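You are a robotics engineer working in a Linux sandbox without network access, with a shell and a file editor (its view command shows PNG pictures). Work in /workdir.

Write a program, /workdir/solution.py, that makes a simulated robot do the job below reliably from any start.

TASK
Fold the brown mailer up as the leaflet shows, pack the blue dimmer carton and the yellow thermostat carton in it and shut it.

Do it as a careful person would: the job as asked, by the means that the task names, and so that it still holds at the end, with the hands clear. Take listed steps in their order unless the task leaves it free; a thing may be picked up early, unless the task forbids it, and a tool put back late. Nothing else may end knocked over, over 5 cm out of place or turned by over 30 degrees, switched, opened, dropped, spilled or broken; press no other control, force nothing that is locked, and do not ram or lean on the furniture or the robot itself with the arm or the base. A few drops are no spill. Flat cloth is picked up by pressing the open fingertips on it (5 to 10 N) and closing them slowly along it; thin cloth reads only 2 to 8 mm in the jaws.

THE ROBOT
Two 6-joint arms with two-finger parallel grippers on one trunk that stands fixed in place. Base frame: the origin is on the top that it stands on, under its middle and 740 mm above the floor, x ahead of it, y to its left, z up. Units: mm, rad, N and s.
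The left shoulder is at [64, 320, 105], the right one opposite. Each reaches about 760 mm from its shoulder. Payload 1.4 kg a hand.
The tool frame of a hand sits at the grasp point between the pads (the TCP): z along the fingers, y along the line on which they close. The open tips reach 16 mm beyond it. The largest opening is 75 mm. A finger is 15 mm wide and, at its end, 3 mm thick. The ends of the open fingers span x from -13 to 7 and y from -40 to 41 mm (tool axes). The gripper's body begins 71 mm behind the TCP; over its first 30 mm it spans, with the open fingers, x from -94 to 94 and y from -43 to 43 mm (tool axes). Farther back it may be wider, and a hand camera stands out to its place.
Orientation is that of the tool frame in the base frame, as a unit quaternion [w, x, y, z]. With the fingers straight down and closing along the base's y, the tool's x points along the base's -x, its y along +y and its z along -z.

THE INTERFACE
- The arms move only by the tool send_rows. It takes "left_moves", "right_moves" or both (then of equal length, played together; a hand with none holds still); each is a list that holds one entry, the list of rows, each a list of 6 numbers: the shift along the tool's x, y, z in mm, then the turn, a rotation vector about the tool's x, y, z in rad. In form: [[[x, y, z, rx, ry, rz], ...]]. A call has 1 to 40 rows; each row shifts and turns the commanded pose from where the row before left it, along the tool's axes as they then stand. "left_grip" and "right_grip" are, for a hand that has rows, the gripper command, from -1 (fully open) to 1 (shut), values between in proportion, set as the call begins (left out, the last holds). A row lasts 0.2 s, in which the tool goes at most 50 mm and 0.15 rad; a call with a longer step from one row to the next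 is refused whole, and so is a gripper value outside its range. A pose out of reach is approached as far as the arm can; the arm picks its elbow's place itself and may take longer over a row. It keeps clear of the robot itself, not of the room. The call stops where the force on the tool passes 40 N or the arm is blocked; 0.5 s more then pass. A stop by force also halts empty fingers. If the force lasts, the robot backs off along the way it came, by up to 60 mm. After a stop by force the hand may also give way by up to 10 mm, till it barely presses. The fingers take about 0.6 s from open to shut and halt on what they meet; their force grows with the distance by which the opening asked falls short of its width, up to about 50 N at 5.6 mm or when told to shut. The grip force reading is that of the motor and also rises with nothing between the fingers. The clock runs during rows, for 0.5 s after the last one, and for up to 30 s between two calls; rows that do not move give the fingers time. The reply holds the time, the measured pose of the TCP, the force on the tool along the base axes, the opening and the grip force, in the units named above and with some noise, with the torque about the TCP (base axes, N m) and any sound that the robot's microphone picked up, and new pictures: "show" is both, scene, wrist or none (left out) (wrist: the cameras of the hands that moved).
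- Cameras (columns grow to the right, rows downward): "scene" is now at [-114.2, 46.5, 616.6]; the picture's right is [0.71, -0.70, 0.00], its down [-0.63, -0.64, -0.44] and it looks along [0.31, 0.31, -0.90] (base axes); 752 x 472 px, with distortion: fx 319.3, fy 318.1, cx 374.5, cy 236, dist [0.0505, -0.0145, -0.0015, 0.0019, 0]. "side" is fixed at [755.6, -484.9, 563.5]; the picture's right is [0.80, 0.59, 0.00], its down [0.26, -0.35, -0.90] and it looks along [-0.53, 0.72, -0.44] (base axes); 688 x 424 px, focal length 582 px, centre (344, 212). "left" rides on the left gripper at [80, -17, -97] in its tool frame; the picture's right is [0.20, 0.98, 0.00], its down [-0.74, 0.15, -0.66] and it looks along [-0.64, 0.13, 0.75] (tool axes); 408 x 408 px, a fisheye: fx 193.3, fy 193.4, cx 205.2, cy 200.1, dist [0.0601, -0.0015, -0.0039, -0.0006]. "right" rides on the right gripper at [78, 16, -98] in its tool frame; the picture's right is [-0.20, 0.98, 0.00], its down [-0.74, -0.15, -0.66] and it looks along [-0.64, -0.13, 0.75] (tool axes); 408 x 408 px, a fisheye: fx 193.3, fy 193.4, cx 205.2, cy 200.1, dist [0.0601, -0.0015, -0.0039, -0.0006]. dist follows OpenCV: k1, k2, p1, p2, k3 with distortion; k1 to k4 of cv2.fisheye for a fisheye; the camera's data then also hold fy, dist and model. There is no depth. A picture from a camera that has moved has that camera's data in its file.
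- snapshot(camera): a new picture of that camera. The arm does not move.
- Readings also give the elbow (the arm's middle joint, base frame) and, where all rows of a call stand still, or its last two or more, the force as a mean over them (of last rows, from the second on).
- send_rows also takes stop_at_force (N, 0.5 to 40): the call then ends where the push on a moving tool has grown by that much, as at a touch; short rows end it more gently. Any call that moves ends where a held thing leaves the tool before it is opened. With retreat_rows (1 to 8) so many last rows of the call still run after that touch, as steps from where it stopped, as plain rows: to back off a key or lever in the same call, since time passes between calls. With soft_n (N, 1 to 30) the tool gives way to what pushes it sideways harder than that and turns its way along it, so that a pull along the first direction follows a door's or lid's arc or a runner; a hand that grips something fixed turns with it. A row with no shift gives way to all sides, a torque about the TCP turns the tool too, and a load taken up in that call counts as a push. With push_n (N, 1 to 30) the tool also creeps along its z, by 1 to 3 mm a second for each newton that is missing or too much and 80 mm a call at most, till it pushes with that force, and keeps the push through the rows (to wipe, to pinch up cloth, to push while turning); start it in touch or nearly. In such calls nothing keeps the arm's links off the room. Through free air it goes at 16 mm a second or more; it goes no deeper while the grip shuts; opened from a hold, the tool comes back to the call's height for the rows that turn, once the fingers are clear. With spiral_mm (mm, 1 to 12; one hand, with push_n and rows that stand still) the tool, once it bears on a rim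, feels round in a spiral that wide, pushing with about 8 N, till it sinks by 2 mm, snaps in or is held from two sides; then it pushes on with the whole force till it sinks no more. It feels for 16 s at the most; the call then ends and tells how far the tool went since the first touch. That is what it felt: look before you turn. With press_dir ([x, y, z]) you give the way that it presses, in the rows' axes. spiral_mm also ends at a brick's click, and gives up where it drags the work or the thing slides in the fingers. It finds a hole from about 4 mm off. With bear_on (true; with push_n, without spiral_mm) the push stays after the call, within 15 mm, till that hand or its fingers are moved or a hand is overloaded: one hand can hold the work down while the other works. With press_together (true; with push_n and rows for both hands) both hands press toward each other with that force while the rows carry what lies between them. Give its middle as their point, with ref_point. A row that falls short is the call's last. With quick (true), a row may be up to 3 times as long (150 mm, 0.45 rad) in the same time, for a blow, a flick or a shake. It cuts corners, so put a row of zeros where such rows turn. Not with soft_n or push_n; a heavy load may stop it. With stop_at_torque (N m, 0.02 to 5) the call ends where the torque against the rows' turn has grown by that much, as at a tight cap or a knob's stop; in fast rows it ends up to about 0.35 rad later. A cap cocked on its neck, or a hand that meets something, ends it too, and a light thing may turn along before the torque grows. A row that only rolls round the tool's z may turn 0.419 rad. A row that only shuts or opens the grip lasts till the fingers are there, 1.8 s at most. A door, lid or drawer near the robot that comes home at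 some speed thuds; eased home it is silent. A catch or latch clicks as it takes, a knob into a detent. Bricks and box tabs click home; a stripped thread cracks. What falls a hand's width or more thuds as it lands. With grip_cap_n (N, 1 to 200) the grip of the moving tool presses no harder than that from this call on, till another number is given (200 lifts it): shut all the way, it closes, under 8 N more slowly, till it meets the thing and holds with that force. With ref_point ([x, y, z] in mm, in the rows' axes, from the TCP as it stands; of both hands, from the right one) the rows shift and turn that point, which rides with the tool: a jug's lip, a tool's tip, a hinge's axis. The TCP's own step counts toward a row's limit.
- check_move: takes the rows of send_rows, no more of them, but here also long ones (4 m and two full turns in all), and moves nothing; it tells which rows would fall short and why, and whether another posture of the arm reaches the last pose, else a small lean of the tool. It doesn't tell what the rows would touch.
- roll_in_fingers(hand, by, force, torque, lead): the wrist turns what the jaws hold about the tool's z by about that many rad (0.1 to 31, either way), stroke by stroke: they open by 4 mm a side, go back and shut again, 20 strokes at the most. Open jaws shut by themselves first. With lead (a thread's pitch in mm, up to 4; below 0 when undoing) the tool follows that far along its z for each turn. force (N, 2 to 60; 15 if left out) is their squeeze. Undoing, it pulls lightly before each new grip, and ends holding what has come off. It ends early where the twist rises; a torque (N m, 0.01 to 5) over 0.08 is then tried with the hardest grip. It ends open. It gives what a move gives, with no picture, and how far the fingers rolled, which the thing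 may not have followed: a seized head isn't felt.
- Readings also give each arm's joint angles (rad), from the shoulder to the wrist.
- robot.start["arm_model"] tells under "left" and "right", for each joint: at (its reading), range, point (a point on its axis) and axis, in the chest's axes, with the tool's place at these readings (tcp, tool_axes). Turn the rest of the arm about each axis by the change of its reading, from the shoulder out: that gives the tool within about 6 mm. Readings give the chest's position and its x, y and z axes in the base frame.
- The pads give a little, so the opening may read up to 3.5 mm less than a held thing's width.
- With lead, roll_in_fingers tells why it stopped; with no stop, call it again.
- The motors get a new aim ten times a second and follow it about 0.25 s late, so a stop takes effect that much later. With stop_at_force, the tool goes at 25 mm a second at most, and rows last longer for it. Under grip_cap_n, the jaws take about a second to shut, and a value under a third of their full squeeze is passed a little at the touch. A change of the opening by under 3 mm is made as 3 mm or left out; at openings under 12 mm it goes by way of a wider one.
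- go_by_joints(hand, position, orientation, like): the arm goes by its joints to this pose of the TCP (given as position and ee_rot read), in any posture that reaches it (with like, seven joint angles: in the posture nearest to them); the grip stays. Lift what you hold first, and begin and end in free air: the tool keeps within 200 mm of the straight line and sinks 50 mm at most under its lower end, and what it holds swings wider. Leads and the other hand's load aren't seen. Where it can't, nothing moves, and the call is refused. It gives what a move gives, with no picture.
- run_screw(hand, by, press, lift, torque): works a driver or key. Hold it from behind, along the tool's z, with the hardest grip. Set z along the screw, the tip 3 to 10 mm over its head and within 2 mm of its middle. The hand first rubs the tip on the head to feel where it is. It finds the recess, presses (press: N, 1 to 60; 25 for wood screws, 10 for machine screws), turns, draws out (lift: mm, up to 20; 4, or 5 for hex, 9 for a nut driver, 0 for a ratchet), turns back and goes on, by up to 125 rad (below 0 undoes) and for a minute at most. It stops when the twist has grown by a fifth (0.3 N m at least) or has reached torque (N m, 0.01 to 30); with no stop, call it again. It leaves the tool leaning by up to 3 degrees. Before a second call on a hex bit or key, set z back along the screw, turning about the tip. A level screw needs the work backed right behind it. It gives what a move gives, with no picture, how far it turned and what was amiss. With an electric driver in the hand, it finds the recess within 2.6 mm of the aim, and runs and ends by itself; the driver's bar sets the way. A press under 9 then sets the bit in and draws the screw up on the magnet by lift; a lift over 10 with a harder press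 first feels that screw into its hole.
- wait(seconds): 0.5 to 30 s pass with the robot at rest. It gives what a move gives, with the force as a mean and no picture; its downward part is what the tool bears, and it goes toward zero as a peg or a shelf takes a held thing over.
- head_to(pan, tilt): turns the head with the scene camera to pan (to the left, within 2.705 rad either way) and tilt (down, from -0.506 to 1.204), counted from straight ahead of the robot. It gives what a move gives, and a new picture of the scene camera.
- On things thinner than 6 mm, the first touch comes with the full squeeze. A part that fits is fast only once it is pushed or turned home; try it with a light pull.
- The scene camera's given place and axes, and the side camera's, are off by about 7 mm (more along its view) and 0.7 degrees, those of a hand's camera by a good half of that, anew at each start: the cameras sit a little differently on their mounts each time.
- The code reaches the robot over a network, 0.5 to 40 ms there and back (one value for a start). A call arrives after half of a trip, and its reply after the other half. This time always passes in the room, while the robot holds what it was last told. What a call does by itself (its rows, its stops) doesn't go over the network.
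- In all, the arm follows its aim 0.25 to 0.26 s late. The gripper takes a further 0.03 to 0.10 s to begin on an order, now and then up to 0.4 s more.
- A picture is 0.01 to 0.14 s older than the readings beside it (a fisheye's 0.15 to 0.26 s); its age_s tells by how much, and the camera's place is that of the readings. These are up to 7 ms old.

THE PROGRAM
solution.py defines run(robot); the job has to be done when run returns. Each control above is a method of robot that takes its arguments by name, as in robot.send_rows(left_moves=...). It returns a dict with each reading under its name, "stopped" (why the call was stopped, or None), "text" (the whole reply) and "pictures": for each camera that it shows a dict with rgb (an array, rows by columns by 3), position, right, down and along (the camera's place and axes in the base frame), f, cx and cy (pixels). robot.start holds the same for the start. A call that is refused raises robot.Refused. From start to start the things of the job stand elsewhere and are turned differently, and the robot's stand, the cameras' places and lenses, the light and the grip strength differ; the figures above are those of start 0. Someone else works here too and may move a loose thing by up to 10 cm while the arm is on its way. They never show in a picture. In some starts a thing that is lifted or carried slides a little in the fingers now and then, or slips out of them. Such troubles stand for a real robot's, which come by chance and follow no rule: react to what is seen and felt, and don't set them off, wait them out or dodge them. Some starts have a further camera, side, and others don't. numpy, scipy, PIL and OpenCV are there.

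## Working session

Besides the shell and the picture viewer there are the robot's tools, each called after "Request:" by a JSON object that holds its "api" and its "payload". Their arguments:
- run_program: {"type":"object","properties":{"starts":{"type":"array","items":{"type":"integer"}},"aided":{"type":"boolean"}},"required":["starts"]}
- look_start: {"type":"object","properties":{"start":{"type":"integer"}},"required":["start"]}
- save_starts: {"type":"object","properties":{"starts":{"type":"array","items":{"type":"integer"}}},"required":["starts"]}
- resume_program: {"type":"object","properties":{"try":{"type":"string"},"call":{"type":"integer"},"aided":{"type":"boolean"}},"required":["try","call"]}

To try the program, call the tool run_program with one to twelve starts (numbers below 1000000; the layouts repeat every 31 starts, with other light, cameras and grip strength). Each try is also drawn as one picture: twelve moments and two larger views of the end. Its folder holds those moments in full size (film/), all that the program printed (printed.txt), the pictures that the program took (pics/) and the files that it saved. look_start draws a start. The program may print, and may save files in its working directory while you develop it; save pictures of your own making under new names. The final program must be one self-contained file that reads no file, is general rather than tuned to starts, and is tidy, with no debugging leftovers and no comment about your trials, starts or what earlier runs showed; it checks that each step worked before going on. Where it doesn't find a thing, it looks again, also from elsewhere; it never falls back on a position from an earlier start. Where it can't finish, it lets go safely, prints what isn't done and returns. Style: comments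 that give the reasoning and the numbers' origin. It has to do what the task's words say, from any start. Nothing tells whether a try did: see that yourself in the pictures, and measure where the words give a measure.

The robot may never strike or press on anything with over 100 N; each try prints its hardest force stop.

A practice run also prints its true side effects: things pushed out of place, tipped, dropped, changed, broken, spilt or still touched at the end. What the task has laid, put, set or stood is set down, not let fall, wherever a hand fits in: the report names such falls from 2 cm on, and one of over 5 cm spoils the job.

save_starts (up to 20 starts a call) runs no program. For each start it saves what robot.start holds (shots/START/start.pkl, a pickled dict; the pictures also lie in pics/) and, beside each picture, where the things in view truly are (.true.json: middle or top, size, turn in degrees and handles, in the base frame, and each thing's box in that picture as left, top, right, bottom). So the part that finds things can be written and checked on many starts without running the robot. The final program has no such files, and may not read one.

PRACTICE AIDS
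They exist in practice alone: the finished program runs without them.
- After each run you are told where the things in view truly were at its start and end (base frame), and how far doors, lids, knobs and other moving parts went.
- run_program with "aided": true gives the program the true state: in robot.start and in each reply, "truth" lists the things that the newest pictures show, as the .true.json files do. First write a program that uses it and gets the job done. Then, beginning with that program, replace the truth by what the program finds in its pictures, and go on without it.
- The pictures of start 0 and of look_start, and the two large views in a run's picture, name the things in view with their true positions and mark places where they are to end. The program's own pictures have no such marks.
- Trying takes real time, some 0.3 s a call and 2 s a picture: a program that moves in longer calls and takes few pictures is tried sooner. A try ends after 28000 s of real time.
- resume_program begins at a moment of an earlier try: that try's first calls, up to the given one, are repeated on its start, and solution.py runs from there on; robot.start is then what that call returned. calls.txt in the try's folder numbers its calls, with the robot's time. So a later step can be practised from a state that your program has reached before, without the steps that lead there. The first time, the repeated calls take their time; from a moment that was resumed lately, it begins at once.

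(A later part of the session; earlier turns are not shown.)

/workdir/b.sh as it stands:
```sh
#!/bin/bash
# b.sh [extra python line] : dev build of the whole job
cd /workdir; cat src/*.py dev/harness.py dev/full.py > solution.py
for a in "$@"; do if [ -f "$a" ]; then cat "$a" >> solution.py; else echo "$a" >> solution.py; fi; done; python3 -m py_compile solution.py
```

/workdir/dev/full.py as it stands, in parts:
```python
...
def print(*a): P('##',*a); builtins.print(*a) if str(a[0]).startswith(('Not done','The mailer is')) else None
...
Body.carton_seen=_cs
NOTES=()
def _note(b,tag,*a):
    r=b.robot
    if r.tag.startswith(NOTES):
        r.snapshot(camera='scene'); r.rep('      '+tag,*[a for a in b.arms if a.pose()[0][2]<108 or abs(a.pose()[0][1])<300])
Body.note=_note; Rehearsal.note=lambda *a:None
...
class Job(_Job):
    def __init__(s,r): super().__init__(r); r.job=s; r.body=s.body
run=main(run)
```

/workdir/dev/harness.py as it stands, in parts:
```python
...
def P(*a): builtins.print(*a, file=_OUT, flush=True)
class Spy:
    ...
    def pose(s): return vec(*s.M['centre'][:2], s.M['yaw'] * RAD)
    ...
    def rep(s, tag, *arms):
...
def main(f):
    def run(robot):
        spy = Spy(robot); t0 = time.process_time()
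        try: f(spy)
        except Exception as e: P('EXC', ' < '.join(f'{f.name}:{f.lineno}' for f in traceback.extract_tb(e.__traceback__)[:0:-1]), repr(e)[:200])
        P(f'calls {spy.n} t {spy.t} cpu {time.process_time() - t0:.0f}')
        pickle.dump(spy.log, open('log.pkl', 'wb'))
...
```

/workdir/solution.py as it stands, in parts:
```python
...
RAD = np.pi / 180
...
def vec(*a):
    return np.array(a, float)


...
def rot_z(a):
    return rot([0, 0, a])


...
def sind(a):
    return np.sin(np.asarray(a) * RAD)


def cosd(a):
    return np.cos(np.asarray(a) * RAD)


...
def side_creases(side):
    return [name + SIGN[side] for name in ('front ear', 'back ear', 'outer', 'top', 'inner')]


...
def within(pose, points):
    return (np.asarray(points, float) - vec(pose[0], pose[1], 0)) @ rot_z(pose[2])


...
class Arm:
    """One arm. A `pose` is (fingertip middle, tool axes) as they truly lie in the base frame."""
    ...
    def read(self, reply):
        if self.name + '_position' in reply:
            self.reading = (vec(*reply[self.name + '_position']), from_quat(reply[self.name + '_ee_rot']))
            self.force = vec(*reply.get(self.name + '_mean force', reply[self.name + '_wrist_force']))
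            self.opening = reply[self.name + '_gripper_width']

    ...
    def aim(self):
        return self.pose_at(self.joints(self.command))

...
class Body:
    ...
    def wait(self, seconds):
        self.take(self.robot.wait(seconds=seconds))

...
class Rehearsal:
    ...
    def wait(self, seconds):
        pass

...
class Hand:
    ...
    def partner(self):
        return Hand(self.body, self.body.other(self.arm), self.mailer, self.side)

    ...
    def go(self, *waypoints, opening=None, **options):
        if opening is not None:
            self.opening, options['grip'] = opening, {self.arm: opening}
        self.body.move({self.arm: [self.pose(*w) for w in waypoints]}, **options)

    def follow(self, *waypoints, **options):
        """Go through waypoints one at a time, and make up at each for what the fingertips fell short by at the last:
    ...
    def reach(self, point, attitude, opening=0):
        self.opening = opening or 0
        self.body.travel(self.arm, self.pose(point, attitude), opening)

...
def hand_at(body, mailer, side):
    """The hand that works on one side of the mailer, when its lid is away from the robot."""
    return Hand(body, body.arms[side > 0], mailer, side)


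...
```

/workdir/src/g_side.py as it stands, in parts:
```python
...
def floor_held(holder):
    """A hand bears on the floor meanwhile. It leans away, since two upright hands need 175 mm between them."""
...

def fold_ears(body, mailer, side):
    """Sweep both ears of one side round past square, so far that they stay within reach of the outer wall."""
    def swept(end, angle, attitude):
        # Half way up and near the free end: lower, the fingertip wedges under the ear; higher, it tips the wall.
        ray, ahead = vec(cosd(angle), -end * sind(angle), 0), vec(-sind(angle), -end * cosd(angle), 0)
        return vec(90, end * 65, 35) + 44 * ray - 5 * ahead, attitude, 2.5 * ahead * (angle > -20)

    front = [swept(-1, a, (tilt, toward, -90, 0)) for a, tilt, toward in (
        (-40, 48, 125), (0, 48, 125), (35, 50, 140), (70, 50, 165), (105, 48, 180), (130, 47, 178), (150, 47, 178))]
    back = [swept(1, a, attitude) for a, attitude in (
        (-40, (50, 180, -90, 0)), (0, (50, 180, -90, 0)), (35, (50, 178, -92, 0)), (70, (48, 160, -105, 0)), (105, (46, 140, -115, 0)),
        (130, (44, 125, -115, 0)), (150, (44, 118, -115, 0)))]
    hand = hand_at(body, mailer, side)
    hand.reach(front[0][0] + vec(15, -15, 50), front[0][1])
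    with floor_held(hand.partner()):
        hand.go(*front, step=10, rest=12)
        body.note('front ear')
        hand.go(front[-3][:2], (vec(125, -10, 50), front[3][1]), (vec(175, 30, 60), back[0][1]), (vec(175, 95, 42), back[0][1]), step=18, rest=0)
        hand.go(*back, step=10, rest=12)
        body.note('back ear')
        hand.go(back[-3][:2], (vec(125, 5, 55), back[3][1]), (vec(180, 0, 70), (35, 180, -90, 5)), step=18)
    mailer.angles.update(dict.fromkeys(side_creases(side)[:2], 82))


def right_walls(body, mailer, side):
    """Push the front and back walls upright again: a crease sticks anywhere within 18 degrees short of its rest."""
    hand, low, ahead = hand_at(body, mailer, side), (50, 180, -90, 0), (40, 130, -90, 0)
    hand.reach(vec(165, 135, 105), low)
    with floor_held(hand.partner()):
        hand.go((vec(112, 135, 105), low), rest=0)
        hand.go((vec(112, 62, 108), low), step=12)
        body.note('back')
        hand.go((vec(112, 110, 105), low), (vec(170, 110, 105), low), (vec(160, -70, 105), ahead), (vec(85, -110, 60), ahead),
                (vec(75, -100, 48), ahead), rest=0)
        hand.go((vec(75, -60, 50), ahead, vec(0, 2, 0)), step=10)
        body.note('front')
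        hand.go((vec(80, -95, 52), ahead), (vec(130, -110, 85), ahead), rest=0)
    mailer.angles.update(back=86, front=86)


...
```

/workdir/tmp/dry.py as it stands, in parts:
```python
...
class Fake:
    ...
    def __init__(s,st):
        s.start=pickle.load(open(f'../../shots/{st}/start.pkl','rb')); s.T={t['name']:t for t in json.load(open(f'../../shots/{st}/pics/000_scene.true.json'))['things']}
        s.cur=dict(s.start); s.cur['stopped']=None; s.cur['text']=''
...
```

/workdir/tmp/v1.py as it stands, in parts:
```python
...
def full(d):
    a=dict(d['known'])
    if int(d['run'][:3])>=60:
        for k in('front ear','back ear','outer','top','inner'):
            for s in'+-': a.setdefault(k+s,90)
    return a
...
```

```bash
cd /workdir; sed -n 48,102p src/j_job.py; cat src/b3_see.py | sed -n 95,190p; cat tmp/lg.py; cat runs/079*/calls.txt | sed -n 125,142p | cut -c1-150
```

```text
    def others(self):
        """What else may look like card."""
        return self.room.patches

    def park(self, arms, showing, choice=0):
        """Take arms aside, to where they hide least of some points from the head; a later choice takes them elsewhere."""
        things, rays = as_balls(self.body.things), showing - HEAD
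        rays /= np.linalg.norm(rays, axis=1)[:, None]
        for arm in sorted(arms, key=lambda arm: -arm.pose()[0][2]):           # the upper hand is the freer one
            options = []
            for k, (x, y) in enumerate(PARKS):
                pose = vec(x, -arm.side * y, 110), tool(10, -arm.side * 30, 180)
                balls = arm.balls(arm.nearest(pose)[0], 75)
                to = balls[:, :3] - HEAD
                hidden = (rays @ to.T > np.sqrt((to ** 2).sum(1) - balls[:, 3] ** 2)).any(1).mean()
                options.append((hidden + max(0, 1 - gap_between(balls, things) / 30) + .01 * k, pose))
            options.sort(key=lambda option: option[0])
            pose = options[min(choice, len(options) - 1)][1]
            if np.linalg.norm(arm.aim()[0] - pose[0]) > 10:
                self.body.travel(arm, pose, None if arm.load else 75)

    def look(self, before=None):
        """See where and how the mailer stands, beginning from what is expected, and from what it was `before`."""
        guesses, found = [self.mailer], []
        for choice in range(3):
            self.park(self.body.arms, self.mailer.cloud(), choice)
            mailer, sighting = see_mailer(self.body.head_view(), guesses, self.others())
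            doubt, shown = sighting.doubt(mailer)
            found.append((doubt + max(0, .6 - shown), mailer))
            self.body.seen(mailer, doubt, shown)
            if found[-1][0] < .03:
                break
            guesses = [mailer, before or self.mailer]
        doubt, mailer = min(found, key=lambda pair: pair[0])
        if doubt > .15:
            raise Trouble('the mailer cannot be made out')
        self.know(mailer)

    def glance(self):
        """See, past the arms, whether the mailer has been moved. Gives the view, and how far (mm) its corners have gone."""
        view, before = self.body.head_view(), self.mailer
        mailer, sighting = follow_mailer(view, before, self.others())
        doubt, shown = sighting.doubt(mailer)
        self.body.seen(mailer, doubt, shown)
        if doubt > .05 or shown < .35:
            return view, None
        return view, mailer

    def check_unmoved(self):
        mailer = self.glance()[1]
        if mailer and apart(mailer.pose, self.mailer.pose) > .1:
            self.mailer.pose = mailer.pose
            raise Trouble('the mailer has been moved')

    def look_round(self):
        arms = plan.behind(view.balls) & (self.card < .5) & ~plan.grown(plan.green, 3)
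        hidden = arms | plan.filled(plan.blue | plan.yellow, 14) | plan.covered(*others)
        self.weight = np.float32(plan.seen & ~plan.grown(hidden, 4.5))
        self.shade, self.sure = np.log(plan.colour[..., 0] + 10), (self.weight > 0) & (self.card > .9)
        # Corners are dark, so shades are compared only within small blocks.
        rows, columns = np.indices(self.card.shape) // BLOCK
        self.blocks = (rows * (columns.max() + 1) + columns) * (len(PANELS) + 1)

    def misfit(self, pose, angles):
        """Two pictures: of wrong cover, and of shades that differ from their panel's."""
        labels = self.plan.draw(pose, angles)
        inside = (labels > 0) & self.sure
        panel, shade = self.blocks[inside] + labels[inside], self.shade[inside]
        uneven = np.zeros(labels.shape, np.float32)
        uneven[inside] = np.clip(shade - (np.bincount(panel, shade) / np.maximum(np.bincount(panel), 1))[panel], -CAP, CAP) * GAIN
        return np.dstack([self.weight * ((labels > 0) - self.card), uneven])

    def cost(self, pose, angles):
        """The wrongly drawn area, in square millimetres."""
        return float((self.misfit(pose, angles) ** 2).sum()) * self.plan.cell ** 2

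    def shift(self, mailer, turns):
        """Slide and turn the mailer as a whole to where it covers most card."""
        found, votes = [(0, mailer.pose)], self.weight * (2 * self.card - 1)
        for turn in turns:
            pose = mailer.pose + (0, 0, turn * RAD)
            labels = self.plan.draw(pose, mailer.angles)
            x, y, w, h = cv2.boundingRect(labels)
            _, score, _, spot = cv2.minMaxLoc(cv2.matchTemplate(votes, np.float32(labels[y:y + h, x:x + w] > 0), cv2.TM_CCORR))
            found.append((score, pose + self.plan.place(spot) - self.plan.place((x, y))))
        mailer.pose = max(found, key=lambda pair: pair[0])[1]

    def scan(self, mailer, expected):
        """Try each loose part all over its range. What does not show stays as it is expected to be."""
        for choices in mailer.choices():
            present = {name: mailer.angles[name] for name in choices[0]}
            mailer.angles.update(min([present] + choices, key=lambda choice: self.cost(mailer.pose, mailer.angles | choice) + sum(
                3 * min(abs(angle - expected[name]), 40) for name, angle in choice.items())))

    def refine(self, mailer, spreads, blurs):
        """Gauss-Newton on the pose and on the creases of `spreads`, which tells how far (degrees) each may be off."""
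        names = list(spreads)
        start = x = np.r_[mailer.pose, [mailer.angles[name] for name in names]]
        prior = np.diag(np.r_[40, 40, .3, list(spreads.values())] ** -2.)
        steps = np.r_[1, 1, .008, [.6 if name in ('back', 'lid') else 1.5 for name in names]] * self.plan.cell / 2.25
        for blur in blurs:
            def blurred(x):
                misfit = self.misfit(x[:3], mailer.angles | dict(zip(names, x[3:])))
                return cv2.GaussianBlur(misfit, (0, 0), blur)[::2, ::2].ravel()

            miss = blurred(x)
            J = np.array([blurred(x + step) - blurred(x - step) for step in np.diag(steps * blur)]).T / (2 * steps * blur)
            x = x - np.linalg.solve(J.T @ J + prior, J.T @ miss + prior @ (x - start))
        mailer.pose = x[:3]
        mailer.angles.update(zip(names, x[3:]))

    def doubt(self, mailer):
        """The part of the drawn mailer that lies on no card, or card next to it that it leaves out; and the part that shows."""
        drawn = self.plan.draw(mailer.pose, mailer.angles) > 0
        wrong = self.weight * abs(drawn - self.card) * self.plan.grown(drawn, 25)
        shown = (self.weight * drawn).sum()
        return (~self.plan.grown(wrong < .5, 3)).sum() / (shown + 1), shown / (drawn.sum() + 1)


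def see_mailer(view, guesses, others):
    """The mailer that explains a picture best, beginning from each of the guesses, and its sighting."""
    rough = Sighting(view, np.vstack([guess.cloud() for guess in guesses]), 150, 3.5, others)
    found = []
    for guess in guesses:
        for turns in ((), range(-36, 37, 4)):             # either it has stayed in its place, or it has not
            mailer = guess.copy()
            rough.shift(mailer, turns)
            for _ in range(2):
                rough.scan(mailer, guess.angles)
                rough.refine(mailer, {}, (2, 1.5))
            rough.refine(mailer, mailer.spreads(), (1.5,))
            found.append((rough.cost(mailer.pose, mailer.angles) + 60 * len(found), mailer, guess))
    _, mailer, guess = min(found, key=lambda entry: entry[0])
    fine = Sighting(view, mailer.cloud(), 50, 1.5, others)
    fine.refine(mailer, mailer.spreads(), (3, 2))
    fine.scan(mailer, guess.angles)
    fine.refine(mailer, mailer.spreads(), (2, 1.5, 1.5))
    return mailer, fine


def follow_mailer(view, known, others):
    """The same for a mailer that may have been moved, but not folded. It stays put unless elsewhere fits much better."""
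    rough = Sighting(view, known.cloud(), 150, 3.5, others)
    stayed, moved = known.copy(), known.copy()
    rough.shift(moved, range(-36, 37, 4))
    for mailer in (stayed, moved):
        rough.refine(mailer, {}, (2, 1.5))
    mailer = moved if rough.cost(moved.pose, moved.angles) < rough.cost(stayed.pose, stayed.angles) - 600 else stayed
    fine = Sighting(view, mailer.cloud(), 50, 2, others)
    fine.refine(mailer, {}, (3, 2, 1.5))
    return mailer, fine
# lg.py RUN a b : readings of calls a..b in mailer axes
import sys,pickle,glob,os; sys.path.insert(0,'/workdir'); os.chdir('/workdir/tmp')
from solution import *
import builtins; print=builtins.print
d=sorted(glob.glob(f'../runs/{sys.argv[1]}*'))[-1]; log=pickle.load(open(d+'/log.pkl','rb')); a,b=int(sys.argv[2]),int(sys.argv[3]); M=None; cur={}
st=pickle.load(open('../shots/0/start.pkl','rb')); arms={n:Arm(n,st) for n in('left','right')}
for e in log:
    r=e['reply']
    for t in r.get('truth') or []:
        if t['name']=='brown mailer': M=vec(*t['centre'][:2],t['yaw']*RAD)
    for A in arms.values(): A.read(r)
    if a<=e['n']<=b:
        s=f"{e['n']} t{r.get('t',0):.0f} {e['name'][:6]} { {k[:7]:round(v,2) for k,v in e['args'].items() if isinstance(v,(int,float))} }"
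        for n,A in arms.items():
            A.command,A.offset,_=e['cmd'][n]; p=A.pose()[0]
            if abs(p[1])<330 or p[2]<100: s+=f" | {n[0]} {within(M,p).round()} e{(rot_z(-M[2])@(p-A.aim()[0])).round()} F{(rot_z(-M[2])@A.force).round()} w{A.opening:.0f}"
        print(s,r.get('heard') or '',(r.get('stopped') or '')[:50])
125 288.9 s send_rows
126 294.6 s send_rows
127 295.6 s head_to
128 304.1 s send_rows
129 308.3 s send_rows
130 309.3 s head_to
131 311.2 s send_rows
132 315.0 s send_rows
133 323.1 s send_rows
134 326.4 s send_rows
135 334.3 s send_rows
136 337.1 s send_rows
137 339.4 s send_rows
138 344.0 s send_rows
139 346.5 s send_rows
140 347.5 s head_to
141 355.7 s send_rows
142 359.6 s send_rows
```

```bash
cd /workdir; python3 tmp/lg.py 079 129 150 | cut -c1-190; ls runs/079*/film; sed -n 1,400p src/a_geom.py | grep -n "def tool" -A12; grep -n "def arm_balls" -A28 src/a_geom.py
```

```text
129 t308 send_r {'right_g': 1.0} | l [-139. -107.   85.] e[-3. -0.  0.] F[-0. -1.  2.] w0 | r [37. -7. 89.] e[ 3. -2.  0.] F[ 2. -1.  0.] w0  
130 t309 head_t {'pan': 0.0, 'tilt': 1.15} | l [-139. -107.   85.] e[-3. -0.  0.] F[ 0. -0.  1.] w0 | r [37. -7. 89.] e[ 3. -2.  0.] F[ 2. -1.  0.] w0  
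131 t311 send_r {} | l [-139. -108.   85.] e[-3. -0.  0.] F[ 0. -1.  1.] w0 | r [25. -6. 15.] e[0. 0. 3.] F[-1.  3.  0.] w0  
132 t315 send_r {} | l [-139. -108.   85.] e[-3. -0.  0.] F[ 0. -1.  1.] w0 | r [ 31. -11.   0.] e[-53.  36.  44.] F[ 0.  0. 17.] w0  
133 t323 send_r {} | l [-86. -66.  23.] e[-22.  -1. -13.] F[-13.   2.   4.] w0 | r [ 28. -13.   1.] e[-44.  37.  44.] F[ 4. -0. 19.] w0  
134 t326 send_r {} | l [-202.   64.   44.] e[-0.  0.  2.] F[ 2. -7. -0.] w0 | r [ 28. -12.   0.] e[-45.  37.  44.] F[ 3. -0. 19.] w0  
135 t334 send_r {} | l [-70.  34.  50.] e[-1. -1.  1.] F[-2. -2. -1.] w0 | r [ 28. -12.   0.] e[-46.  37.  44.] F[ 3.  0. 19.] w0  
136 t337 send_r {} | l [-195.  -32.   71.] e[-0. -1.  1.] F[-0.  1. -2.] w0 | r [ 28. -12.   0.] e[-46.  37.  44.] F[ 2.  0. 18.] w0  
137 t339 send_r {} | l [-193.  -30.   70.] e[ 0. -0.  0.] F[ 0. -1. -1.] w0 | r [ 24. -14.  87.] e[ 3.  0. -2.] F[-0. -1. -1.] w0  
138 t344 send_r {'right_g': -1.0} | l [-193.  -30.   71.] e[ 0. -0.  1.] F[ 0. -1. -0.] w0  
139 t346 send_r {'left_gr': -1.0}  
140 t348 head_t {'pan': 0.0, 'tilt': 1.15}  
141 t356 send_r {'left_gr': 1.0} | l [-138. -107.   88.] e[-1. -1.  3.] F[ 1. -1.  3.] w0  
142 t360 send_r {'right_g': 1.0} | l [-138. -108.   88.] e[-1. -1.  3.] F[ 1. -0.  1.] w0 | r [35. -7. 89.] e[ 1. -2. -0.] F[1. 0. 0.] w0  
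143 t361 head_t {'pan': 0.0, 'tilt': 1.15} | l [-138. -108.   87.] e[-1. -1.  2.] F[-0. -1.  1.] w0 | r [35. -8. 89.] e[ 1. -2. -0.] F[ 2. -0. -0.] w0  
144 t362 send_r {} | l [-138. -108.   87.] e[-1. -1.  2.] F[ 1. -1.  2.] w0 | r [24. -5. 15.] e[ 0. -0.  3.] F[ 2. -1.  2.] w0  
145 t366 send_r {} | l [-138. -108.   87.] e[-1. -1.  2.] F[ 1. -0.  1.] w0 | r [29. -9.  0.] e[-57.  33.  43.] F[-0. -1. 15.] w0  
146 t374 send_r {} | l [-54. -42.  37.] e[-0.  5.  1.] F[-1.  2. -0.] w0 | r [ 29. -10.   0.] e[-57.  33.  43.] F[-0. -0. 16.] w0  
147 t378 send_r {} | l [-180.  101.   42.] e[-3.  0.  0.] F[  2. -10.  -1.] w0 | r [ 29. -10.   0.] e[-57.  33.  43.] F[-1.  1. 16.] w0  
148 t386 send_r {} | l [-51.  55.  49.] e[-2. -2.  0.] F[-2. -2. -0.] w0 | r [ 29. -10.   0.] e[-57.  33.  43.] F[-1. -0. 16.] w0  
149 t388 send_r {} | l [-181.    5.   71.] e[ 1. -1.  1.] F[ 1. -2.  3.] w0 | r [ 29. -10.   0.] e[-57.  32.  43.] F[-1.  0. 16.] w0  
150 t391 send_r {} | l [-181.    5.   71.] e[ 1. -1.  1.] F[ 1. -1. -0.] w0 | r [35. -5. 87.] e[ 1.  0. -2.] F[ 2. -2. -4.] w0  
00_0s.png
01_38s.png
02_68s.png
03_93s.png
04_140s.png
05_186s.png
06_252s.png
07_295s.png
08_344s.png
09_386s.png
10_450s.png
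11_501s.png
62:def tool(tilt, toward, camera):
63-    """Tool axes: the fingers lean by `tilt` from straight down so that their tips lead in the
64-    direction `toward`; the camera side (tool x) faces `camera`. All three are in degrees."""
65-    upright = rot_z(camera * RAD) @ np.diag([1., -1., -1.])
66-    return rot(vec(sind(toward), -cosd(toward), 0) * tilt * RAD) @ upright
67-
68-
69-# ------------------------------------------------------------------ the arms' kinematics
70-# Link lengths and ranges are those of robot.start["arm_model"]. The wrist axes are such that
71-# the inverse has a closed form, so every row can be checked before it is sent.
72-
73-JOINT_LOW = vec(-2.583, -1.536, .035, -1.536, -1.536, -2.059)
74-JOINT_HIGH = vec(3.019, 2.059, 3.054, 1.536, 1.536, 2.059)
124:def arm_balls(q, shoulder, opening):
125-    """Balls (x, y, z, radius) that wrap the whole arm: fingers, the plate that they run on, motor, camera, links."""
126-    p, R = forward(q, shoulder)
127-    w, camera = opening / 2, -17 * np.sign(shoulder[1])
128-    half = vec([0, w + 1, 9, 7], [-7, w + 3, -8, 12], [-14, w + 5, -32, 18], [-10, w + 8, -56, 18], [-48, w + 5, -50, 16],
129-               [-80, 33, -82, 18], [-44, 33, -84, 18], [-8, 33, -84, 18], [-78, 10, -72, 18])
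130-    hand = np.vstack([np.stack([half, half * [1, -1, 1, 1]], 1).reshape(-1, 4), [-44, 0, -120, 32], [-44, 0, -162, 34],
131-                      [10, camera * .4, -118, 12], [35, camera * .6, -114, 12], [60, camera * .8, -110, 12],
132-                      [86, camera, -104, 17]])
133-    out = vec(np.cos(q[0]), np.sin(q[0]), 0)
134-    upper, fore, last = (np.sin(a) * out + np.cos(a) * UP for a in np.cumsum(q[1:4]))
135-    wrist = p - R @ WRIST_TO_TCP
136-    links = [wrist - 74 * last - u * fore for u in np.linspace(0, 245, 8)] + [wrist + 58 * np.cross(last, np.cross(UP, out))]
137-    links += [shoulder + 20 * out + u * upper for u in np.linspace(0, 264, 7)]
138-    return np.vstack([np.c_[hand[:, :3] @ R.T + p, hand[:, 3]], np.c_[links, np.repeat([36, 45], [8, 8])]])
139-
140-
141-def gap_between(a, b):
142-    return (cdist(a[:, :3], b[:, :3]) - a[:, 3:] - b[:, 3]).min()
143-
144-
145-# ------------------------------------------------------------------ cameras
146-
147-def tints(colour):
148-    """log(R/G) and log(G/B), which hardly change with the light's strength or with shade."""
149-    logs = np.log(colour + 6)
150-    return logs[..., 0] - logs[..., 1], logs[..., 1] - logs[..., 2]
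151-
152-
```

```bash
cd /workdir; cat > tmp/tr.py <<'E'
# tr.py RUN a b : true hinges at calls a..b
import sys,pickle,glob
d=sorted(glob.glob(f'/workdir/runs/{sys.argv[1]}*'))[-1]; log=pickle.load(open(d+'/log.pkl','rb')); a,b=int(sys.argv[2]),int(sys.argv[3])
for e in log:
    if a<=e['n']<=b:
        T={t['name'].replace('brown mailer ',''):t for t in e['reply'].get('truth') or []}
        M=T.get('brown mailer',{})
        print(e['n'],M.get('centre'),M.get('yaw'),M.get('tilt'),' '.join(f"{''.join(w[0] for w in n.split())}={v['now']:.0f}" for n,v in sorted(T.items()) if abs(v.get('now',0))>.6))
E
python3 tmp/tr.py 079 126 148
```

```text
126 [292.0, -1.0, 2.0] -90.0 0 lfe=-21 rbe=-34 rfe=-21
127 [292.0, -1.0, 2.0] -90.0 0 lfe=-21 rbe=-34 rfe=-21
128 [292.0, -1.0, 2.0] -90.0 0 bw=87 fw=87 lbe=-34 lfe=-21 rfe=-21 tf=-1
129 [292.0, -1.0, 2.0] -90.0 0 bw=87 fw=87 lfe=-21 rbe=-34 rfe=-21 tf=-1
130 [292.0, -1.0, 2.0] -90.0 0 bw=87 fw=87 lfe=-21 rbe=-34 rfe=-21 tf=-1
131 [293.0, -1.0, 2.0] -90.0 0 bw=85 fw=87 lfe=-21 rbe=-34 rfe=-21
132 [293.0, -1.0, 2.0] -90.0 0 bw=85 fw=87 lfe=-21 rbe=-34 rfe=-21
133 [303.0, -18.0, 2.0] -96.0 0 bw=84 fw=93 lbe=-34 lfe=54 rbe=-34 rfe=-21
134 [304.0, -18.0, 2.0] -97.0 0 bw=84 fw=88 lbe=-34 rbe=-34 rfe=-21
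135 [304.0, -18.0, 2.0] -97.0 0 bw=84 fw=88 lbe=-34 lfe=28 rbe=-34 rfe=-21
136 [304.0, -18.0, 2.0] -97.0 0 bw=84 fw=88 lfe=28 rbe=-34 rfe=-21
137 [303.0, -16.0, 2.0] -97.0 0 bw=84 fw=88 lfe=28 rbe=-34 rfe=-21
138 [303.0, -16.0, 2.0] -97.0 0 bw=84 fw=88 lbe=-34 lfe=28 tf=-1
139 [303.0, -16.0, 2.0] -97.0 0 lfe=28 rbe=-34 rfe=-21
140 [303.0, -16.0, 2.0] -97.0 0 lfe=28 rbe=-34 rfe=-21
141 [303.0, -16.0, 2.0] -97.0 0 bw=84 fw=88 lbe=-34 lfe=28 rfe=-21
142 [303.0, -16.0, 2.0] -97.0 0 bw=84 fw=88 lfe=28 rbe=-34 rfe=-21 tf=-1
143 [303.0, -16.0, 2.0] -97.0 0 bw=84 fw=88 lfe=28 rbe=-34 rfe=-21 tf=-1
144 [303.0, -16.0, 2.0] -97.0 0 bw=84 fw=88 lfe=28 rbe=-34 rfe=-21
145 [303.0, -16.0, 2.0] -97.0 0 bw=84 fw=88 lfe=28 rbe=-34 rfe=-21
146 [303.0, -16.0, 2.0] -97.0 0 bw=82 fw=76 lbe=-34 lfe=158 rbe=-34 rfe=-21
147 [303.0, -16.0, 2.0] -97.0 0 bw=81 fw=76 lbe=-34 lfe=88 llw=-1 rbe=-34 rfe=-21
148 [303.0, -16.0, 2.0] -97.0 0 bw=81 fw=76 lbe=-35 lfe=88 llw=-1 rbe=-34 rfe=-21
```

```bash
cd /workdir; python3 - <<'E'
s=open('src/g_side.py').read()
a=s.index('def fold_ears'); b=s.index('def right_walls')
s=s[:a]+'''def fold_ears(body, mailer, side):
    """Sweep both ears of one side round past square, so far that they stay within reach of the outer wall."""
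    def swept(end, angle, attitude, radius=44, behind=5, force=0):
        # Half way up and near the free end: lower, the fingertip wedges under the ear; higher, it tips the wall.
        ray, ahead = vec(cosd(angle), -end * sind(angle), 0), vec(-sind(angle), -end * cosd(angle), 0)
        return vec(90, end * 65, 35) + radius * ray - behind * ahead, attitude, force * ahead

    # The finger always leans 35 degrees or more away from the ear. Pressing the walls has left the ears bent back.
    angles = (0, 25, 50, 75, 100, 125, 148)
    front = [(tilt, toward, -90, 0) for tilt, toward in ((48, 125), (49, 135), (50, 150), (50, 167), (48, 178), (47, 178), (47, 178))]
    back = [(50, 180, -90, 0), (50, 179, -91, 0), (49, 170, -98, 0), (48, 157, -106, 0), (46, 143, -114, 0), (44, 128, -115, 0), (44, 118, -115, 0)]
    hand = hand_at(body, mailer, side)
    hand.reach(vec(175, -40, 65), front[1])
    with floor_held(hand.partner()):
        for end, name, attitudes in zip((-1, 1), side_creases(side), (front, back)):
            if mailer.angles[name] < 70:
                first = min(mailer.angles[name], 0)
                hand.go((vec(178, 50 * end, 50), attitudes[0]), swept(end, first, attitudes[0], 80, 22),
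                        swept(end, first, attitudes[0], 44, 22), step=20, rest=0)
                # A finger that lags is drawn toward the crease, where it has less leverage and lags still more.
                hand.follow(*(swept(end, a, attitude, force=3) for a, attitude in zip(angles, attitudes)), step=10)
                body.wait(2)
                hand.go(swept(end, 105, attitudes[4]), (vec(125, 8 * end, 52), attitudes[3]), (vec(175, 10, 60), back[0]), step=18, rest=0)
                mailer.angles[name] = 82


'''+s[b:]
open('src/g_side.py','w').write(s)
s=open('dev/full.py').read()
s=s.replace("r.snapshot(camera='scene'); r.rep(","r.rep(")
s=s.replace("    def __init__(s,r): super().__init__(r);","    def __init__(s,r): P('wall',time.strftime('%H:%M:%S')); assert time.time()<LATEST; super().__init__(r);")
s=s.replace("NOTES=()","NOTES=(); LATEST=1e11")
open('dev/full.py','w').write(s)
s=open('dev/harness.py').read()
s=s.replace("P(f'calls {spy.n} t {spy.t} cpu {time.process_time() - t0:.0f}')","P(f'calls {spy.n} t {spy.t} cpu {time.process_time() - t0:.0f}', time.strftime('%H:%M:%S'))")
open('dev/harness.py','w').write(s)
E
cat > tmp/lg.py <<'E'
# lg.py RUN a b : readings of calls a..b in mailer axes, with the true hinges
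import sys,pickle,glob,os,re; sys.path.insert(0,'/workdir'); os.chdir('/workdir/tmp')
from solution import *
import builtins; print=builtins.print
d=sorted(glob.glob(f'../runs/{sys.argv[1]}*'))[-1]; log=pickle.load(open(d+'/log.pkl','rb')); a,b=int(sys.argv[2]),int(sys.argv[3]); M=None; H={}; last={}
st=pickle.load(open('../shots/0/start.pkl','rb')); arms={n:Arm(n,st) for n in('left','right')}
f=lambda v:','.join(f'{x:.0f}' for x in v).replace('-0,','0,')
for e in log:
    r=e['reply']
    for t in r.get('truth') or []:
        if t['name']=='brown mailer': M=vec(*t['centre'][:2],t['yaw']*RAD); H['M']=f"{f(t['centre'][:2])},{t['yaw']:.0f}"+(f" tilt{t['tilt']}" if t['tilt']>1 else '')
        elif 'now' in t: H[''.join(w[0] for w in t['name'].split()[2:])]=f"{t['now']:.0f}".replace('-0','0')
    for A in arms.values(): A.read(r)
    if a<=e['n']<=b:
        s=f"{e['n']} t{r.get('t',0):.0f} {'' if e['name']=='send_rows' else e['name'][:4]}"
        for n,A in arms.items():
            A.command,A.offset,_=e['cmd'][n]; p=A.pose()[0]; fr=M if M is not None else np.zeros(3)
            t=f" | {n[0]} {f(within(fr,p))} e{f(rot_z(-fr[2])@(p-A.aim()[0]))} F{f(rot_z(-fr[2])@A.force)} w{A.opening:.0f}"
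            key=np.r_[p,A.opening,A.aim()[0]]
            if (abs(p[1])<330 or p[2]<100) and (n not in last or abs(key-last[n]).max()>2): s+=t; last[n]=key
        ch={k:v for k,v in H.items() if last.get(k,'0')!=v}; last.update(ch)
        print(s,'|',' '.join(f'{k}={v}' for k,v in ch.items()),r.get('heard') or '',(r.get('stopped') or '')[:50])
E
./b.sh; export OMP_NUM_THREADS=1 OPENBLAS_NUM_THREADS=1; time (W=1 python3 tmp/dry.py 1 | grep -v "ideal\|^The mailer" | uniq -c | cut -c5-150); python3 tmp/lg.py 079 144 148
```

```text
  1 ######## 1
  1 wall 22:26:00
  1    plan raise the back wall: here inf -> [285.  15. -16.] 0.31 cpu1
  1    stroke from [233. 183. 104.]
  1    stroke from [273.  76.  37.]
  2       why (0.36, 'lay', '.75 - np.linalg.norm(c', '', 'strain', 1956, '')
  1    plan fold the right ears in: here inf -> [310.   0. -90.] 0.34 cpu4
  1    carry to [310.   0. -90.] left -1 45
  1 ## The mailer is folded, packed and shut.
  1 calls 345 t 792.3000000000004 cpu 10 22:26:10
144 t362  | l -138,-108,87 e-1,-1,2 F1,-1,2 w0 | r 24,-5,15 e0,0,3 F2,-1,2 w0 | M=303,-16,-97 rfe=-21 fw=88 lfe=28 rbe=-34 bw=84 lbe=-34 tf=-1  
145 t366  | r 29,-9,0 e-57,33,43 F0,-1,15 w0 |   
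146 t374  | l -54,-42,37 e0,5,1 F-1,2,-0 w0 | fw=76 lfe=158 bw=82  
147 t378  | l -180,101,42 e-3,0,0 F2,-10,-1 w0 | lfe=88 bw=81 llw=-1  
148 t386  | l -51,55,49 e-2,-2,0 F-2,-2,-0 w0 | lbe=-35  
real	0m10.094s
user	0m9.828s
sys	0m0.180s
```

```bash
cd /workdir; ./b.sh "LATEST=$(( $(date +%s) + 300 ))"
```

```text
(no output)
```

Request:
{"api": "run_program", "payload": {"starts": [1,8,0,3], "aided": true}}

```text
start 1: the program ran to its end; ended at 961 s after 440 calls; force stops 1, the hardest at 41 N; side effects: none; picture: runs/080_start1/film.png
truly, at the start (base frame, mm): brown mailer middle [220.0, 180.0, 2.0], turned 104.0 degrees; blue dimmer carton middle [233.0, 598.0, 19.0], turned 142.0 degrees; brown mailer inside top [216.0, 179.0, 3.0], turned 104.0 degrees; yellow thermostat carton middle [177.0, 527.0, 17.0], turned 142.0 degrees; brown mailer right front ear middle [279.0, 314.0, 2.0], turned to -0.0 degrees (shut 90.0, open 0.0); brown mailer front wall middle [308.0, 201.0, 2.0], turned to 0.0 degrees (shut 90.0, open 0.0); brown mailer right outer wall middle [190.0, 301.0, 2.0], turned to -0.0 degrees (shut 90.0, open 0.0); brown mailer left front ear middle [335.0, 88.0, 2.0], turned to -0.0 degrees (shut 90.0, open 0.0); brown mailer right wall top middle [182.0, 335.0, 2.0], turned to 0.0 degrees (shut 90.0, open 0.0); brown mailer right inner wall middle [174.0, 368.0, 2.0], turned to 0.0 degrees (shut 90.0, open 0.0); brown mailer left outer wall middle [250.0, 58.0, 2.0], turned to -0.0 degrees (shut 90.0, open 0.0); brown mailer right back ear middle [106.0, 271.0, 2.0], turned to 0.0 degrees (shut 90.0, open 0.0); brown mailer back wall middle [132.0, 158.0, 2.0], turned to -0.0 degrees (shut 90.0, open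 0.0); brown mailer left wall top middle [259.0, 24.0, 2.0], turned to 0.0 degrees (shut 90.0, open 0.0); brown mailer left inner wall middle [267.0, -9.0, 2.0], turned to 0.0 degrees (shut 90.0, open 0.0); order board middle [206.0, 564.0, 4.0], turned 142.0 degrees
truly, at the end (base frame, mm): brown mailer middle [297.0, 32.0, 2.0], turned -83.0 degrees; blue dimmer carton middle [233.0, 598.0, 19.0], turned 142.0 degrees; brown mailer inside top [301.0, 32.0, 3.0], turned -83.0 degrees; yellow thermostat carton middle [177.0, 527.0, 17.0], turned 142.0 degrees; order board middle [206.0, 564.0, 4.0], turned 142.0 degrees; brown mailer left lid wing middle [358.0, 146.0, 121.0], turned to -0.1 degrees (shut 90.0, open 0.0); brown mailer left wall top middle [285.0, 121.0, 65.0], turned to 82.4 degrees (shut 90.0, open 0.0); brown mailer left outer wall middle [285.0, 124.0, 33.0], turned to 89.6 degrees (shut 90.0, open 0.0); brown mailer left front ear middle [252.0, 117.0, 33.0], turned to 89.5 degrees (shut 90.0, open 0.0); brown mailer left inner wall middle [286.0, 117.0, 34.0], turned to 96.9 degrees (shut 90.0, open 0.0); brown mailer left back ear middle [319.0, 125.0, 33.0], turned to 89.5 degrees (shut 90.0, open 0.0); brown mailer right wall top middle [314.0, -99.0, 54.0], turned to 58.4 degrees (shut 90.0, open 0.0); brown mailer right inner wall middle [311.0, -73.0, 74.0], turned to 36.3 degrees (shut 90.0, open 0.0); brown mailer right outer wall middle [312.0, -81.0, 26.0], turned to 50.9 degrees (shut 90.0, open 0.0); brown mailer right front ear middle [275.0, -64.0, 33.0], turned to 85.2 degrees (shut 90.0, open 0.0); black fuse base middle [62.0, 383.0, -201.0], turned 90.0 degrees
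truly, parts that move: brown mailer right front ear turns from 90 (shut) to 0 (open) degrees: -0 at the start, -44 to 152 on the way, 85.2 at the end; brown mailer front wall turns from 90 (shut) to 0 (open) degrees: 0 at the start, 0 to 151.1 on the way, 87.7 at the end; brown mailer right outer wall turns from 90 (shut) to 0 (open) degrees: -0 at the start, -0.5 to 90.4 on the way, 50.9 at the end; brown mailer left front ear turns from 90 (shut) to 0 (open) degrees: -0 at the start, -44 to 151.2 on the way, 89.5 at the end; brown mailer right wall top turns from 90 (shut) to 0 (open) degrees: 0 at the start, -0.3 to 100.2 on the way, 58.4 at the end; brown mailer right inner wall turns from 90 (shut) to 0 (open) degrees: 0 at the start, 0 to 69.2 on the way, 36.3 at the end; brown mailer left outer wall turns from 90 (shut) to 0 (open) degrees: -0 at the start, -0 to 90.4 on the way, 89.6 at the end; brown mailer right back ear turns from 90 (shut) to 0 (open) degrees: 0 at the start, -72.9 to 139 on the way, 84.6 at the end
Not done: roll the right side wall over; pack the blue dimmer carton; pack the yellow thermostat carton; fold the wings and the tuck; lower the lid; tuck the lid in; press the lid shut

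start 8: the program ran to its end; ended at 457 s after 201 calls; force stops 0; side effects: none; picture: runs/080_start8/film.png
truly, at the start (base frame, mm): brown mailer middle [219.0, 135.0, 2.0], turned 94.0 degrees; blue dimmer carton middle [252.0, 468.0, 19.0], turned 48.0 degrees; brown mailer inside top [215.0, 135.0, 3.0], turned 94.0 degrees; yellow thermostat carton middle [185.0, 528.0, 17.0], turned 48.0 degrees; order board middle [220.0, 497.0, 4.0], turned 48.0 degrees; brown mailer left inner wall middle [233.0, -59.0, 2.0], turned to 0.0 degrees (shut 90.0, open 0.0); brown mailer left wall top middle [230.0, -25.0, 2.0], turned to 0.0 degrees (shut 90.0, open 0.0); brown mailer left front ear middle [316.0, 25.0, 2.0], turned to -0.0 degrees (shut 90.0, open 0.0); brown mailer left outer wall middle [228.0, 10.0, 2.0], turned to -0.0 degrees (shut 90.0, open 0.0); brown mailer right inner wall middle [205.0, 328.0, 2.0], turned to 0.0 degrees (shut 90.0, open 0.0); brown mailer right wall top middle [207.0, 294.0, 2.0], turned to 0.0 degrees (shut 90.0, open 0.0); brown mailer left back ear middle [138.0, 12.0, 2.0], turned to 0.0 degrees (shut 90.0, open 0.0); brown mailer right back ear middle [122.0, 244.0, 2.0], turned to 0.0 degrees (shut 90.0, open 0.0); brown mailer right outer wall middle [210.0, 259.0, 2.0], turned to -0.0 degrees (shut 90.0, open 0.0)
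truly, at the end (base frame, mm): brown mailer middle [282.0, -35.0, 33.0], turned -169.0 degrees; blue dimmer carton middle [252.0, 468.0, 19.0], turned 48.0 degrees; brown mailer inside top [283.0, -39.0, 32.0], turned -169.0 degrees; yellow thermostat carton middle [185.0, 528.0, 17.0], turned 48.0 degrees; order board middle [220.0, 497.0, 4.0], turned 48.0 degrees; brown mailer tuck flap middle [330.0, -286.0, 2.0], turned to -0.2 degrees (shut 90.0, open 0.0); brown mailer right lid wing middle [211.0, -223.0, 2.0], turned to 0.2 degrees (shut 90.0, open 0.0); brown mailer lid middle [314.0, -203.0, 2.0], turned to 0.4 degrees (shut 90.0, open 0.0); brown mailer right back ear middle [183.0, -136.0, 2.0], turned to 0.1 degrees (shut 90.0, open 0.0); brown mailer left lid wing middle [418.0, -184.0, 2.0], turned to 0.3 degrees (shut 90.0, open 0.0); brown mailer back wall middle [298.0, -115.0, 2.0], turned to 31.0 degrees (shut 90.0, open 0.0); brown mailer right outer wall middle [160.0, -58.0, 33.0], turned to 1.2 degrees (shut 90.0, open 0.0); brown mailer right wall top middle [125.0, -65.0, 34.0], turned to -0.0 degrees (shut 90.0, open 0.0); brown mailer right inner wall middle [92.0, -72.0, 34.0], turned to -0.0 degrees (shut 90.0, open 0.0); brown mailer front wall middle [270.0, 30.0, 90.0], turned to 28.6 degrees (shut 90.0, open 0.0); brown mailer left back ear middle [412.0, -92.0, 2.0], turned to 0.2 degrees (shut 90.0, open 0.0)
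truly, parts that move: brown mailer left inner wall turns from 90 (shut) to 0 (open) degrees: 0 at the start, 0 to 0 on the way, -0 at the end; brown mailer left wall top turns from 90 (shut) to 0 (open) degrees: 0 at the start, 0 to 0.1 on the way, 0 at the end; brown mailer left front ear turns from 90 (shut) to 0 (open) degrees: -0 at the start, -0 to 5 on the way, 1.1 at the end; brown mailer left outer wall turns from 90 (shut) to 0 (open) degrees: -0 at the start, -0 to 2.7 on the way, 1.2 at the end; brown mailer right inner wall turns from 90 (shut) to 0 (open) degrees: 0 at the start, 0 to 0 on the way, -0 at the end; brown mailer right wall top turns from 90 (shut) to 0 (open) degrees: 0 at the start, 0 to 0 on the way, -0 at the end; brown mailer left back ear turns from 90 (shut) to 0 (open) degrees: 0 at the start, -0.5 to 0.3 on the way, 0.2 at the end; brown mailer right back ear turns from 90 (shut) to 0 (open) degrees: 0 at the start, 0 to 0.2 on the way, 0.1 at the end
Not done: raise the back wall; fold the left ears in; fold the right ears in; crease the left side wall; crease the right side wall; roll the left side wall over; roll the right side wall over; pack the blue dimmer carton; pack the yellow thermostat carton; fold the wings and the tuck; lower the lid; tuck the lid in; press the lid shut

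start 0: the program ran to its end; ended at 336 s after 133 calls; force stops 0; side effects: none; picture: runs/080_start0/film.png
truly, at the start (base frame, mm): brown mailer middle [206.0, 159.0, 2.0], turned 79.0 degrees; blue dimmer carton middle [198.0, 539.0, 19.0], turned -170.0 degrees; brown mailer inside top [202.0, 159.0, 3.0], turned 79.0 degrees; yellow thermostat carton middle [213.0, 451.0, 17.0], turned -170.0 degrees; order board middle [205.0, 497.0, 4.0], turned -170.0 degrees; brown mailer right inner wall middle [244.0, 349.0, 2.0], turned to 0.0 degrees (shut 90.0, open 0.0); brown mailer right lid wing middle [50.0, 298.0, 2.0], turned to 0.0 degrees (shut 90.0, open 0.0); brown mailer right back ear middle [141.0, 290.0, 2.0], turned to 0.0 degrees (shut 90.0, open 0.0); brown mailer right wall top middle [238.0, 315.0, 2.0], turned to 0.0 degrees (shut 90.0, open 0.0); brown mailer left front ear middle [270.0, 27.0, 2.0], turned to -0.0 degrees (shut 90.0, open 0.0); brown mailer left inner wall middle [167.0, -32.0, 2.0], turned to 0.0 degrees (shut 90.0, open 0.0); brown mailer right outer wall middle [231.0, 281.0, 2.0], turned to -0.0 degrees (shut 90.0, open 0.0); brown mailer left wall top middle [174.0, 2.0, 2.0], turned to 0.0 degrees (shut 90.0, open 0.0); brown mailer left outer wall middle [181.0, 36.0, 2.0], turned to -0.0 degrees (shut 90.0, open 0.0); brown mailer right front ear middle [316.0, 255.0, 2.0], turned to -0.0 degrees (shut 90.0, open 0.0); brown mailer lid middle [30.0, 194.0, 2.0], turned to -0.0 degrees (shut 90.0, open 0.0)
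truly, at the end (base frame, mm): brown mailer middle [242.0, 42.0, 2.0], turned 141.0 degrees; blue dimmer carton middle [198.0, 539.0, 19.0], turned -170.0 degrees; brown mailer inside top [239.0, 39.0, 3.0], turned 141.0 degrees; yellow thermostat carton middle [213.0, 451.0, 17.0], turned -170.0 degrees; order board middle [205.0, 497.0, 4.0], turned -170.0 degrees; brown mailer right front ear middle [207.0, 184.0, 2.0], turned to -0.0 degrees (shut 90.0, open 0.0); brown mailer left lid wing middle [211.0, -165.0, 2.0], turned to 0.1 degrees (shut 90.0, open 0.0); brown mailer right inner wall middle [90.0, 163.0, 2.0], turned to 0.0 degrees (shut 90.0, open 0.0); brown mailer right wall top middle [117.0, 142.0, 2.0], turned to 0.0 degrees (shut 90.0, open 0.0); brown mailer tuck flap middle [76.0, -165.0, 2.0], turned to 0.0 degrees (shut 90.0, open 0.0); brown mailer right outer wall middle [144.0, 120.0, 2.0], turned to -0.0 degrees (shut 90.0, open 0.0); brown mailer front wall middle [298.0, 112.0, 2.0], turned to 0.0 degrees (shut 90.0, open 0.0); brown mailer left back ear middle [276.0, -100.0, 2.0], turned to 0.1 degrees (shut 90.0, open 0.0); brown mailer lid middle [129.0, -98.0, 2.0], turned to -0.0 degrees (shut 90.0, open 0.0); brown mailer left inner wall middle [393.0, -80.0, 2.0], turned to 0.1 degrees (shut 90.0, open 0.0); brown mailer left wall top middle [366.0, -58.0, 2.0], turned to 0.1 degrees (shut 90.0, open 0.0)
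truly, parts that move: brown mailer right inner wall turns from 90 (shut) to 0 (open) degrees: 0 at the start, 0 to 0 on the way, 0 at the end; brown mailer right lid wing turns from 90 (shut) to 0 (open) degrees: 0 at the start, 0 to 0.1 on the way, 0.1 at the end; brown mailer right back ear turns from 90 (shut) to 0 (open) degrees: 0 at the start, 0 to 0.2 on the way, 0.2 at the end; brown mailer right wall top turns from 90 (shut) to 0 (open) degrees: 0 at the start, 0 to 0 on the way, 0 at the end; brown mailer left front ear turns from 90 (shut) to 0 (open) degrees: -0 at the start, -0 to 0.1 on the way, 0.1 at the end; brown mailer left inner wall turns from 90 (shut) to 0 (open) degrees: 0 at the start, 0 to 0.1 on the way, 0.1 at the end; brown mailer right outer wall turns from 90 (shut) to 0 (open) degrees: -0 at the start, -0 to -0 on the way, -0 at the end; brown mailer left wall top turns from 90 (shut) to 0 (open) degrees: 0 at the start, 0 to 0.1 on the way, 0.1 at the end
Not done: find the mailer

start 3: the program ran to its end; ended at 1248 s after 566 calls; force stops 0; side effects: none; picture: runs/080_start3/film.png
truly, at the start (base frame, mm): brown mailer middle [200.0, -86.0, 2.0], turned 121.0 degrees; blue dimmer carton middle [177.0, 238.0, 19.0], turned -86.0 degrees; brown mailer inside top [197.0, -88.0, 3.0], turned 121.0 degrees; yellow thermostat carton middle [267.0, 244.0, 17.0], turned -86.0 degrees; brown mailer left inner wall middle [300.0, -253.0, 2.0], turned to 0.0 degrees (shut 90.0, open 0.0); brown mailer left wall top middle [282.0, -223.0, 2.0], turned to 0.0 degrees (shut 90.0, open 0.0); brown mailer left front ear middle [336.0, -140.0, 2.0], turned to -0.0 degrees (shut 90.0, open 0.0); brown mailer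 left outer wall middle [264.0, -194.0, 2.0], turned to -0.0 degrees (shut 90.0, open 0.0); order board middle [220.0, 241.0, 4.0], turned -86.0 degrees; brown mailer left back ear middle [183.0, -232.0, 2.0], turned to 0.0 degrees (shut 90.0, open 0.0); brown mailer front wall middle [278.0, -40.0, 2.0], turned to 0.0 degrees (shut 90.0, open 0.0); brown mailer right front ear middle [218.0, 59.0, 2.0], turned to -0.0 degrees (shut 90.0, open 0.0); brown mailer left lid wing middle [99.0, -269.0, 2.0], turned to 0.0 degrees (shut 90.0, open 0.0); brown mailer back wall middle [122.0, -132.0, 2.0], turned to -0.0 degrees (shut 90.0, open 0.0); brown mailer right inner wall middle [101.0, 81.0, 2.0], turned to 0.0 degrees (shut 90.0, open 0.0); brown mailer right wall top middle [119.0, 51.0, 2.0], turned to 0.0 degrees (shut 90.0, open 0.0)
truly, at the end (base frame, mm): brown mailer middle [287.0, 9.0, 2.0], turned -91.0 degrees; blue dimmer carton middle [177.0, 238.0, 19.0], turned -86.0 degrees; brown mailer inside top [291.0, 9.0, 3.0], turned -91.0 degrees; yellow thermostat carton middle [267.0, 244.0, 17.0], turned -86.0 degrees; order board middle [220.0, 241.0, 4.0], turned -86.0 degrees; brown mailer right wall top middle [284.0, -148.0, 9.0], turned to 74.3 degrees (shut 90.0, open 0.0); brown mailer right inner wall middle [284.0, -134.0, 40.0], turned to 39.3 degrees (shut 90.0, open 0.0); brown mailer right outer wall middle [285.0, -116.0, 3.0], turned to 3.5 degrees (shut 90.0, open 0.0); brown mailer left lid wing middle [347.0, 114.0, 123.0], turned to -0.7 degrees (shut 90.0, open 0.0); brown mailer left wall top middle [288.0, 100.0, 65.0], turned to 82.8 degrees (shut 90.0, open 0.0); brown mailer left front ear middle [256.0, 100.0, 31.0], turned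 to 89.5 degrees (shut 90.0, open 0.0); brown mailer left outer wall middle [288.0, 103.0, 33.0], turned to 89.6 degrees (shut 90.0, open 0.0); brown mailer right lid wing middle [344.0, -97.0, 123.0], turned to -1.2 degrees (shut 90.0, open 0.0); brown mailer left inner wall middle [288.0, 96.0, 34.0], turned to 96.5 degrees (shut 90.0, open 0.0); brown mailer right front ear middle [253.0, -84.0, 31.0], turned to 81.0 degrees (shut 90.0, open 0.0); brown mailer left back ear middle [321.0, 99.0, 31.0], turned to 89.5 degrees (shut 90.0, open 0.0)
truly, parts that move: brown mailer left inner wall turns from 90 (shut) to 0 (open) degrees: 0 at the start, 0 to 110.4 on the way, 96.5 at the end; brown mailer left wall top turns from 90 (shut) to 0 (open) degrees: 0 at the start, 0 to 98 on the way, 82.8 at the end; brown mailer left front ear turns from 90 (shut) to 0 (open) degrees: -0 at the start, -70.1 to 150.3 on the way, 89.5 at the end; brown mailer left outer wall turns from 90 (shut) to 0 (open) degrees: -0 at the start, -1.9 to 90.4 on the way, 89.6 at the end; brown mailer left back ear turns from 90 (shut) to 0 (open) degrees: 0 at the start, -75 to 145.3 on the way, 89.5 at the end; brown mailer front wall turns from 90 (shut) to 0 (open) degrees: 0 at the start, -0.1 to 158.7 on the way, 91.2 at the end; brown mailer right front ear turns from 90 (shut) to 0 (open) degrees: -0 at the start, -70.1 to 149.1 on the way, 81 at the end; brown mailer left lid wing turns from 90 (shut) to 0 (open) degrees: 0 at the start, -1.4 to 0.3 on the way, -0.7 at the end
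Not done: roll the right side wall over; pack the blue dimmer carton; pack the yellow thermostat carton; fold the wings and the tuck; lower the lid; tuck the lid in; press the lid shut
```

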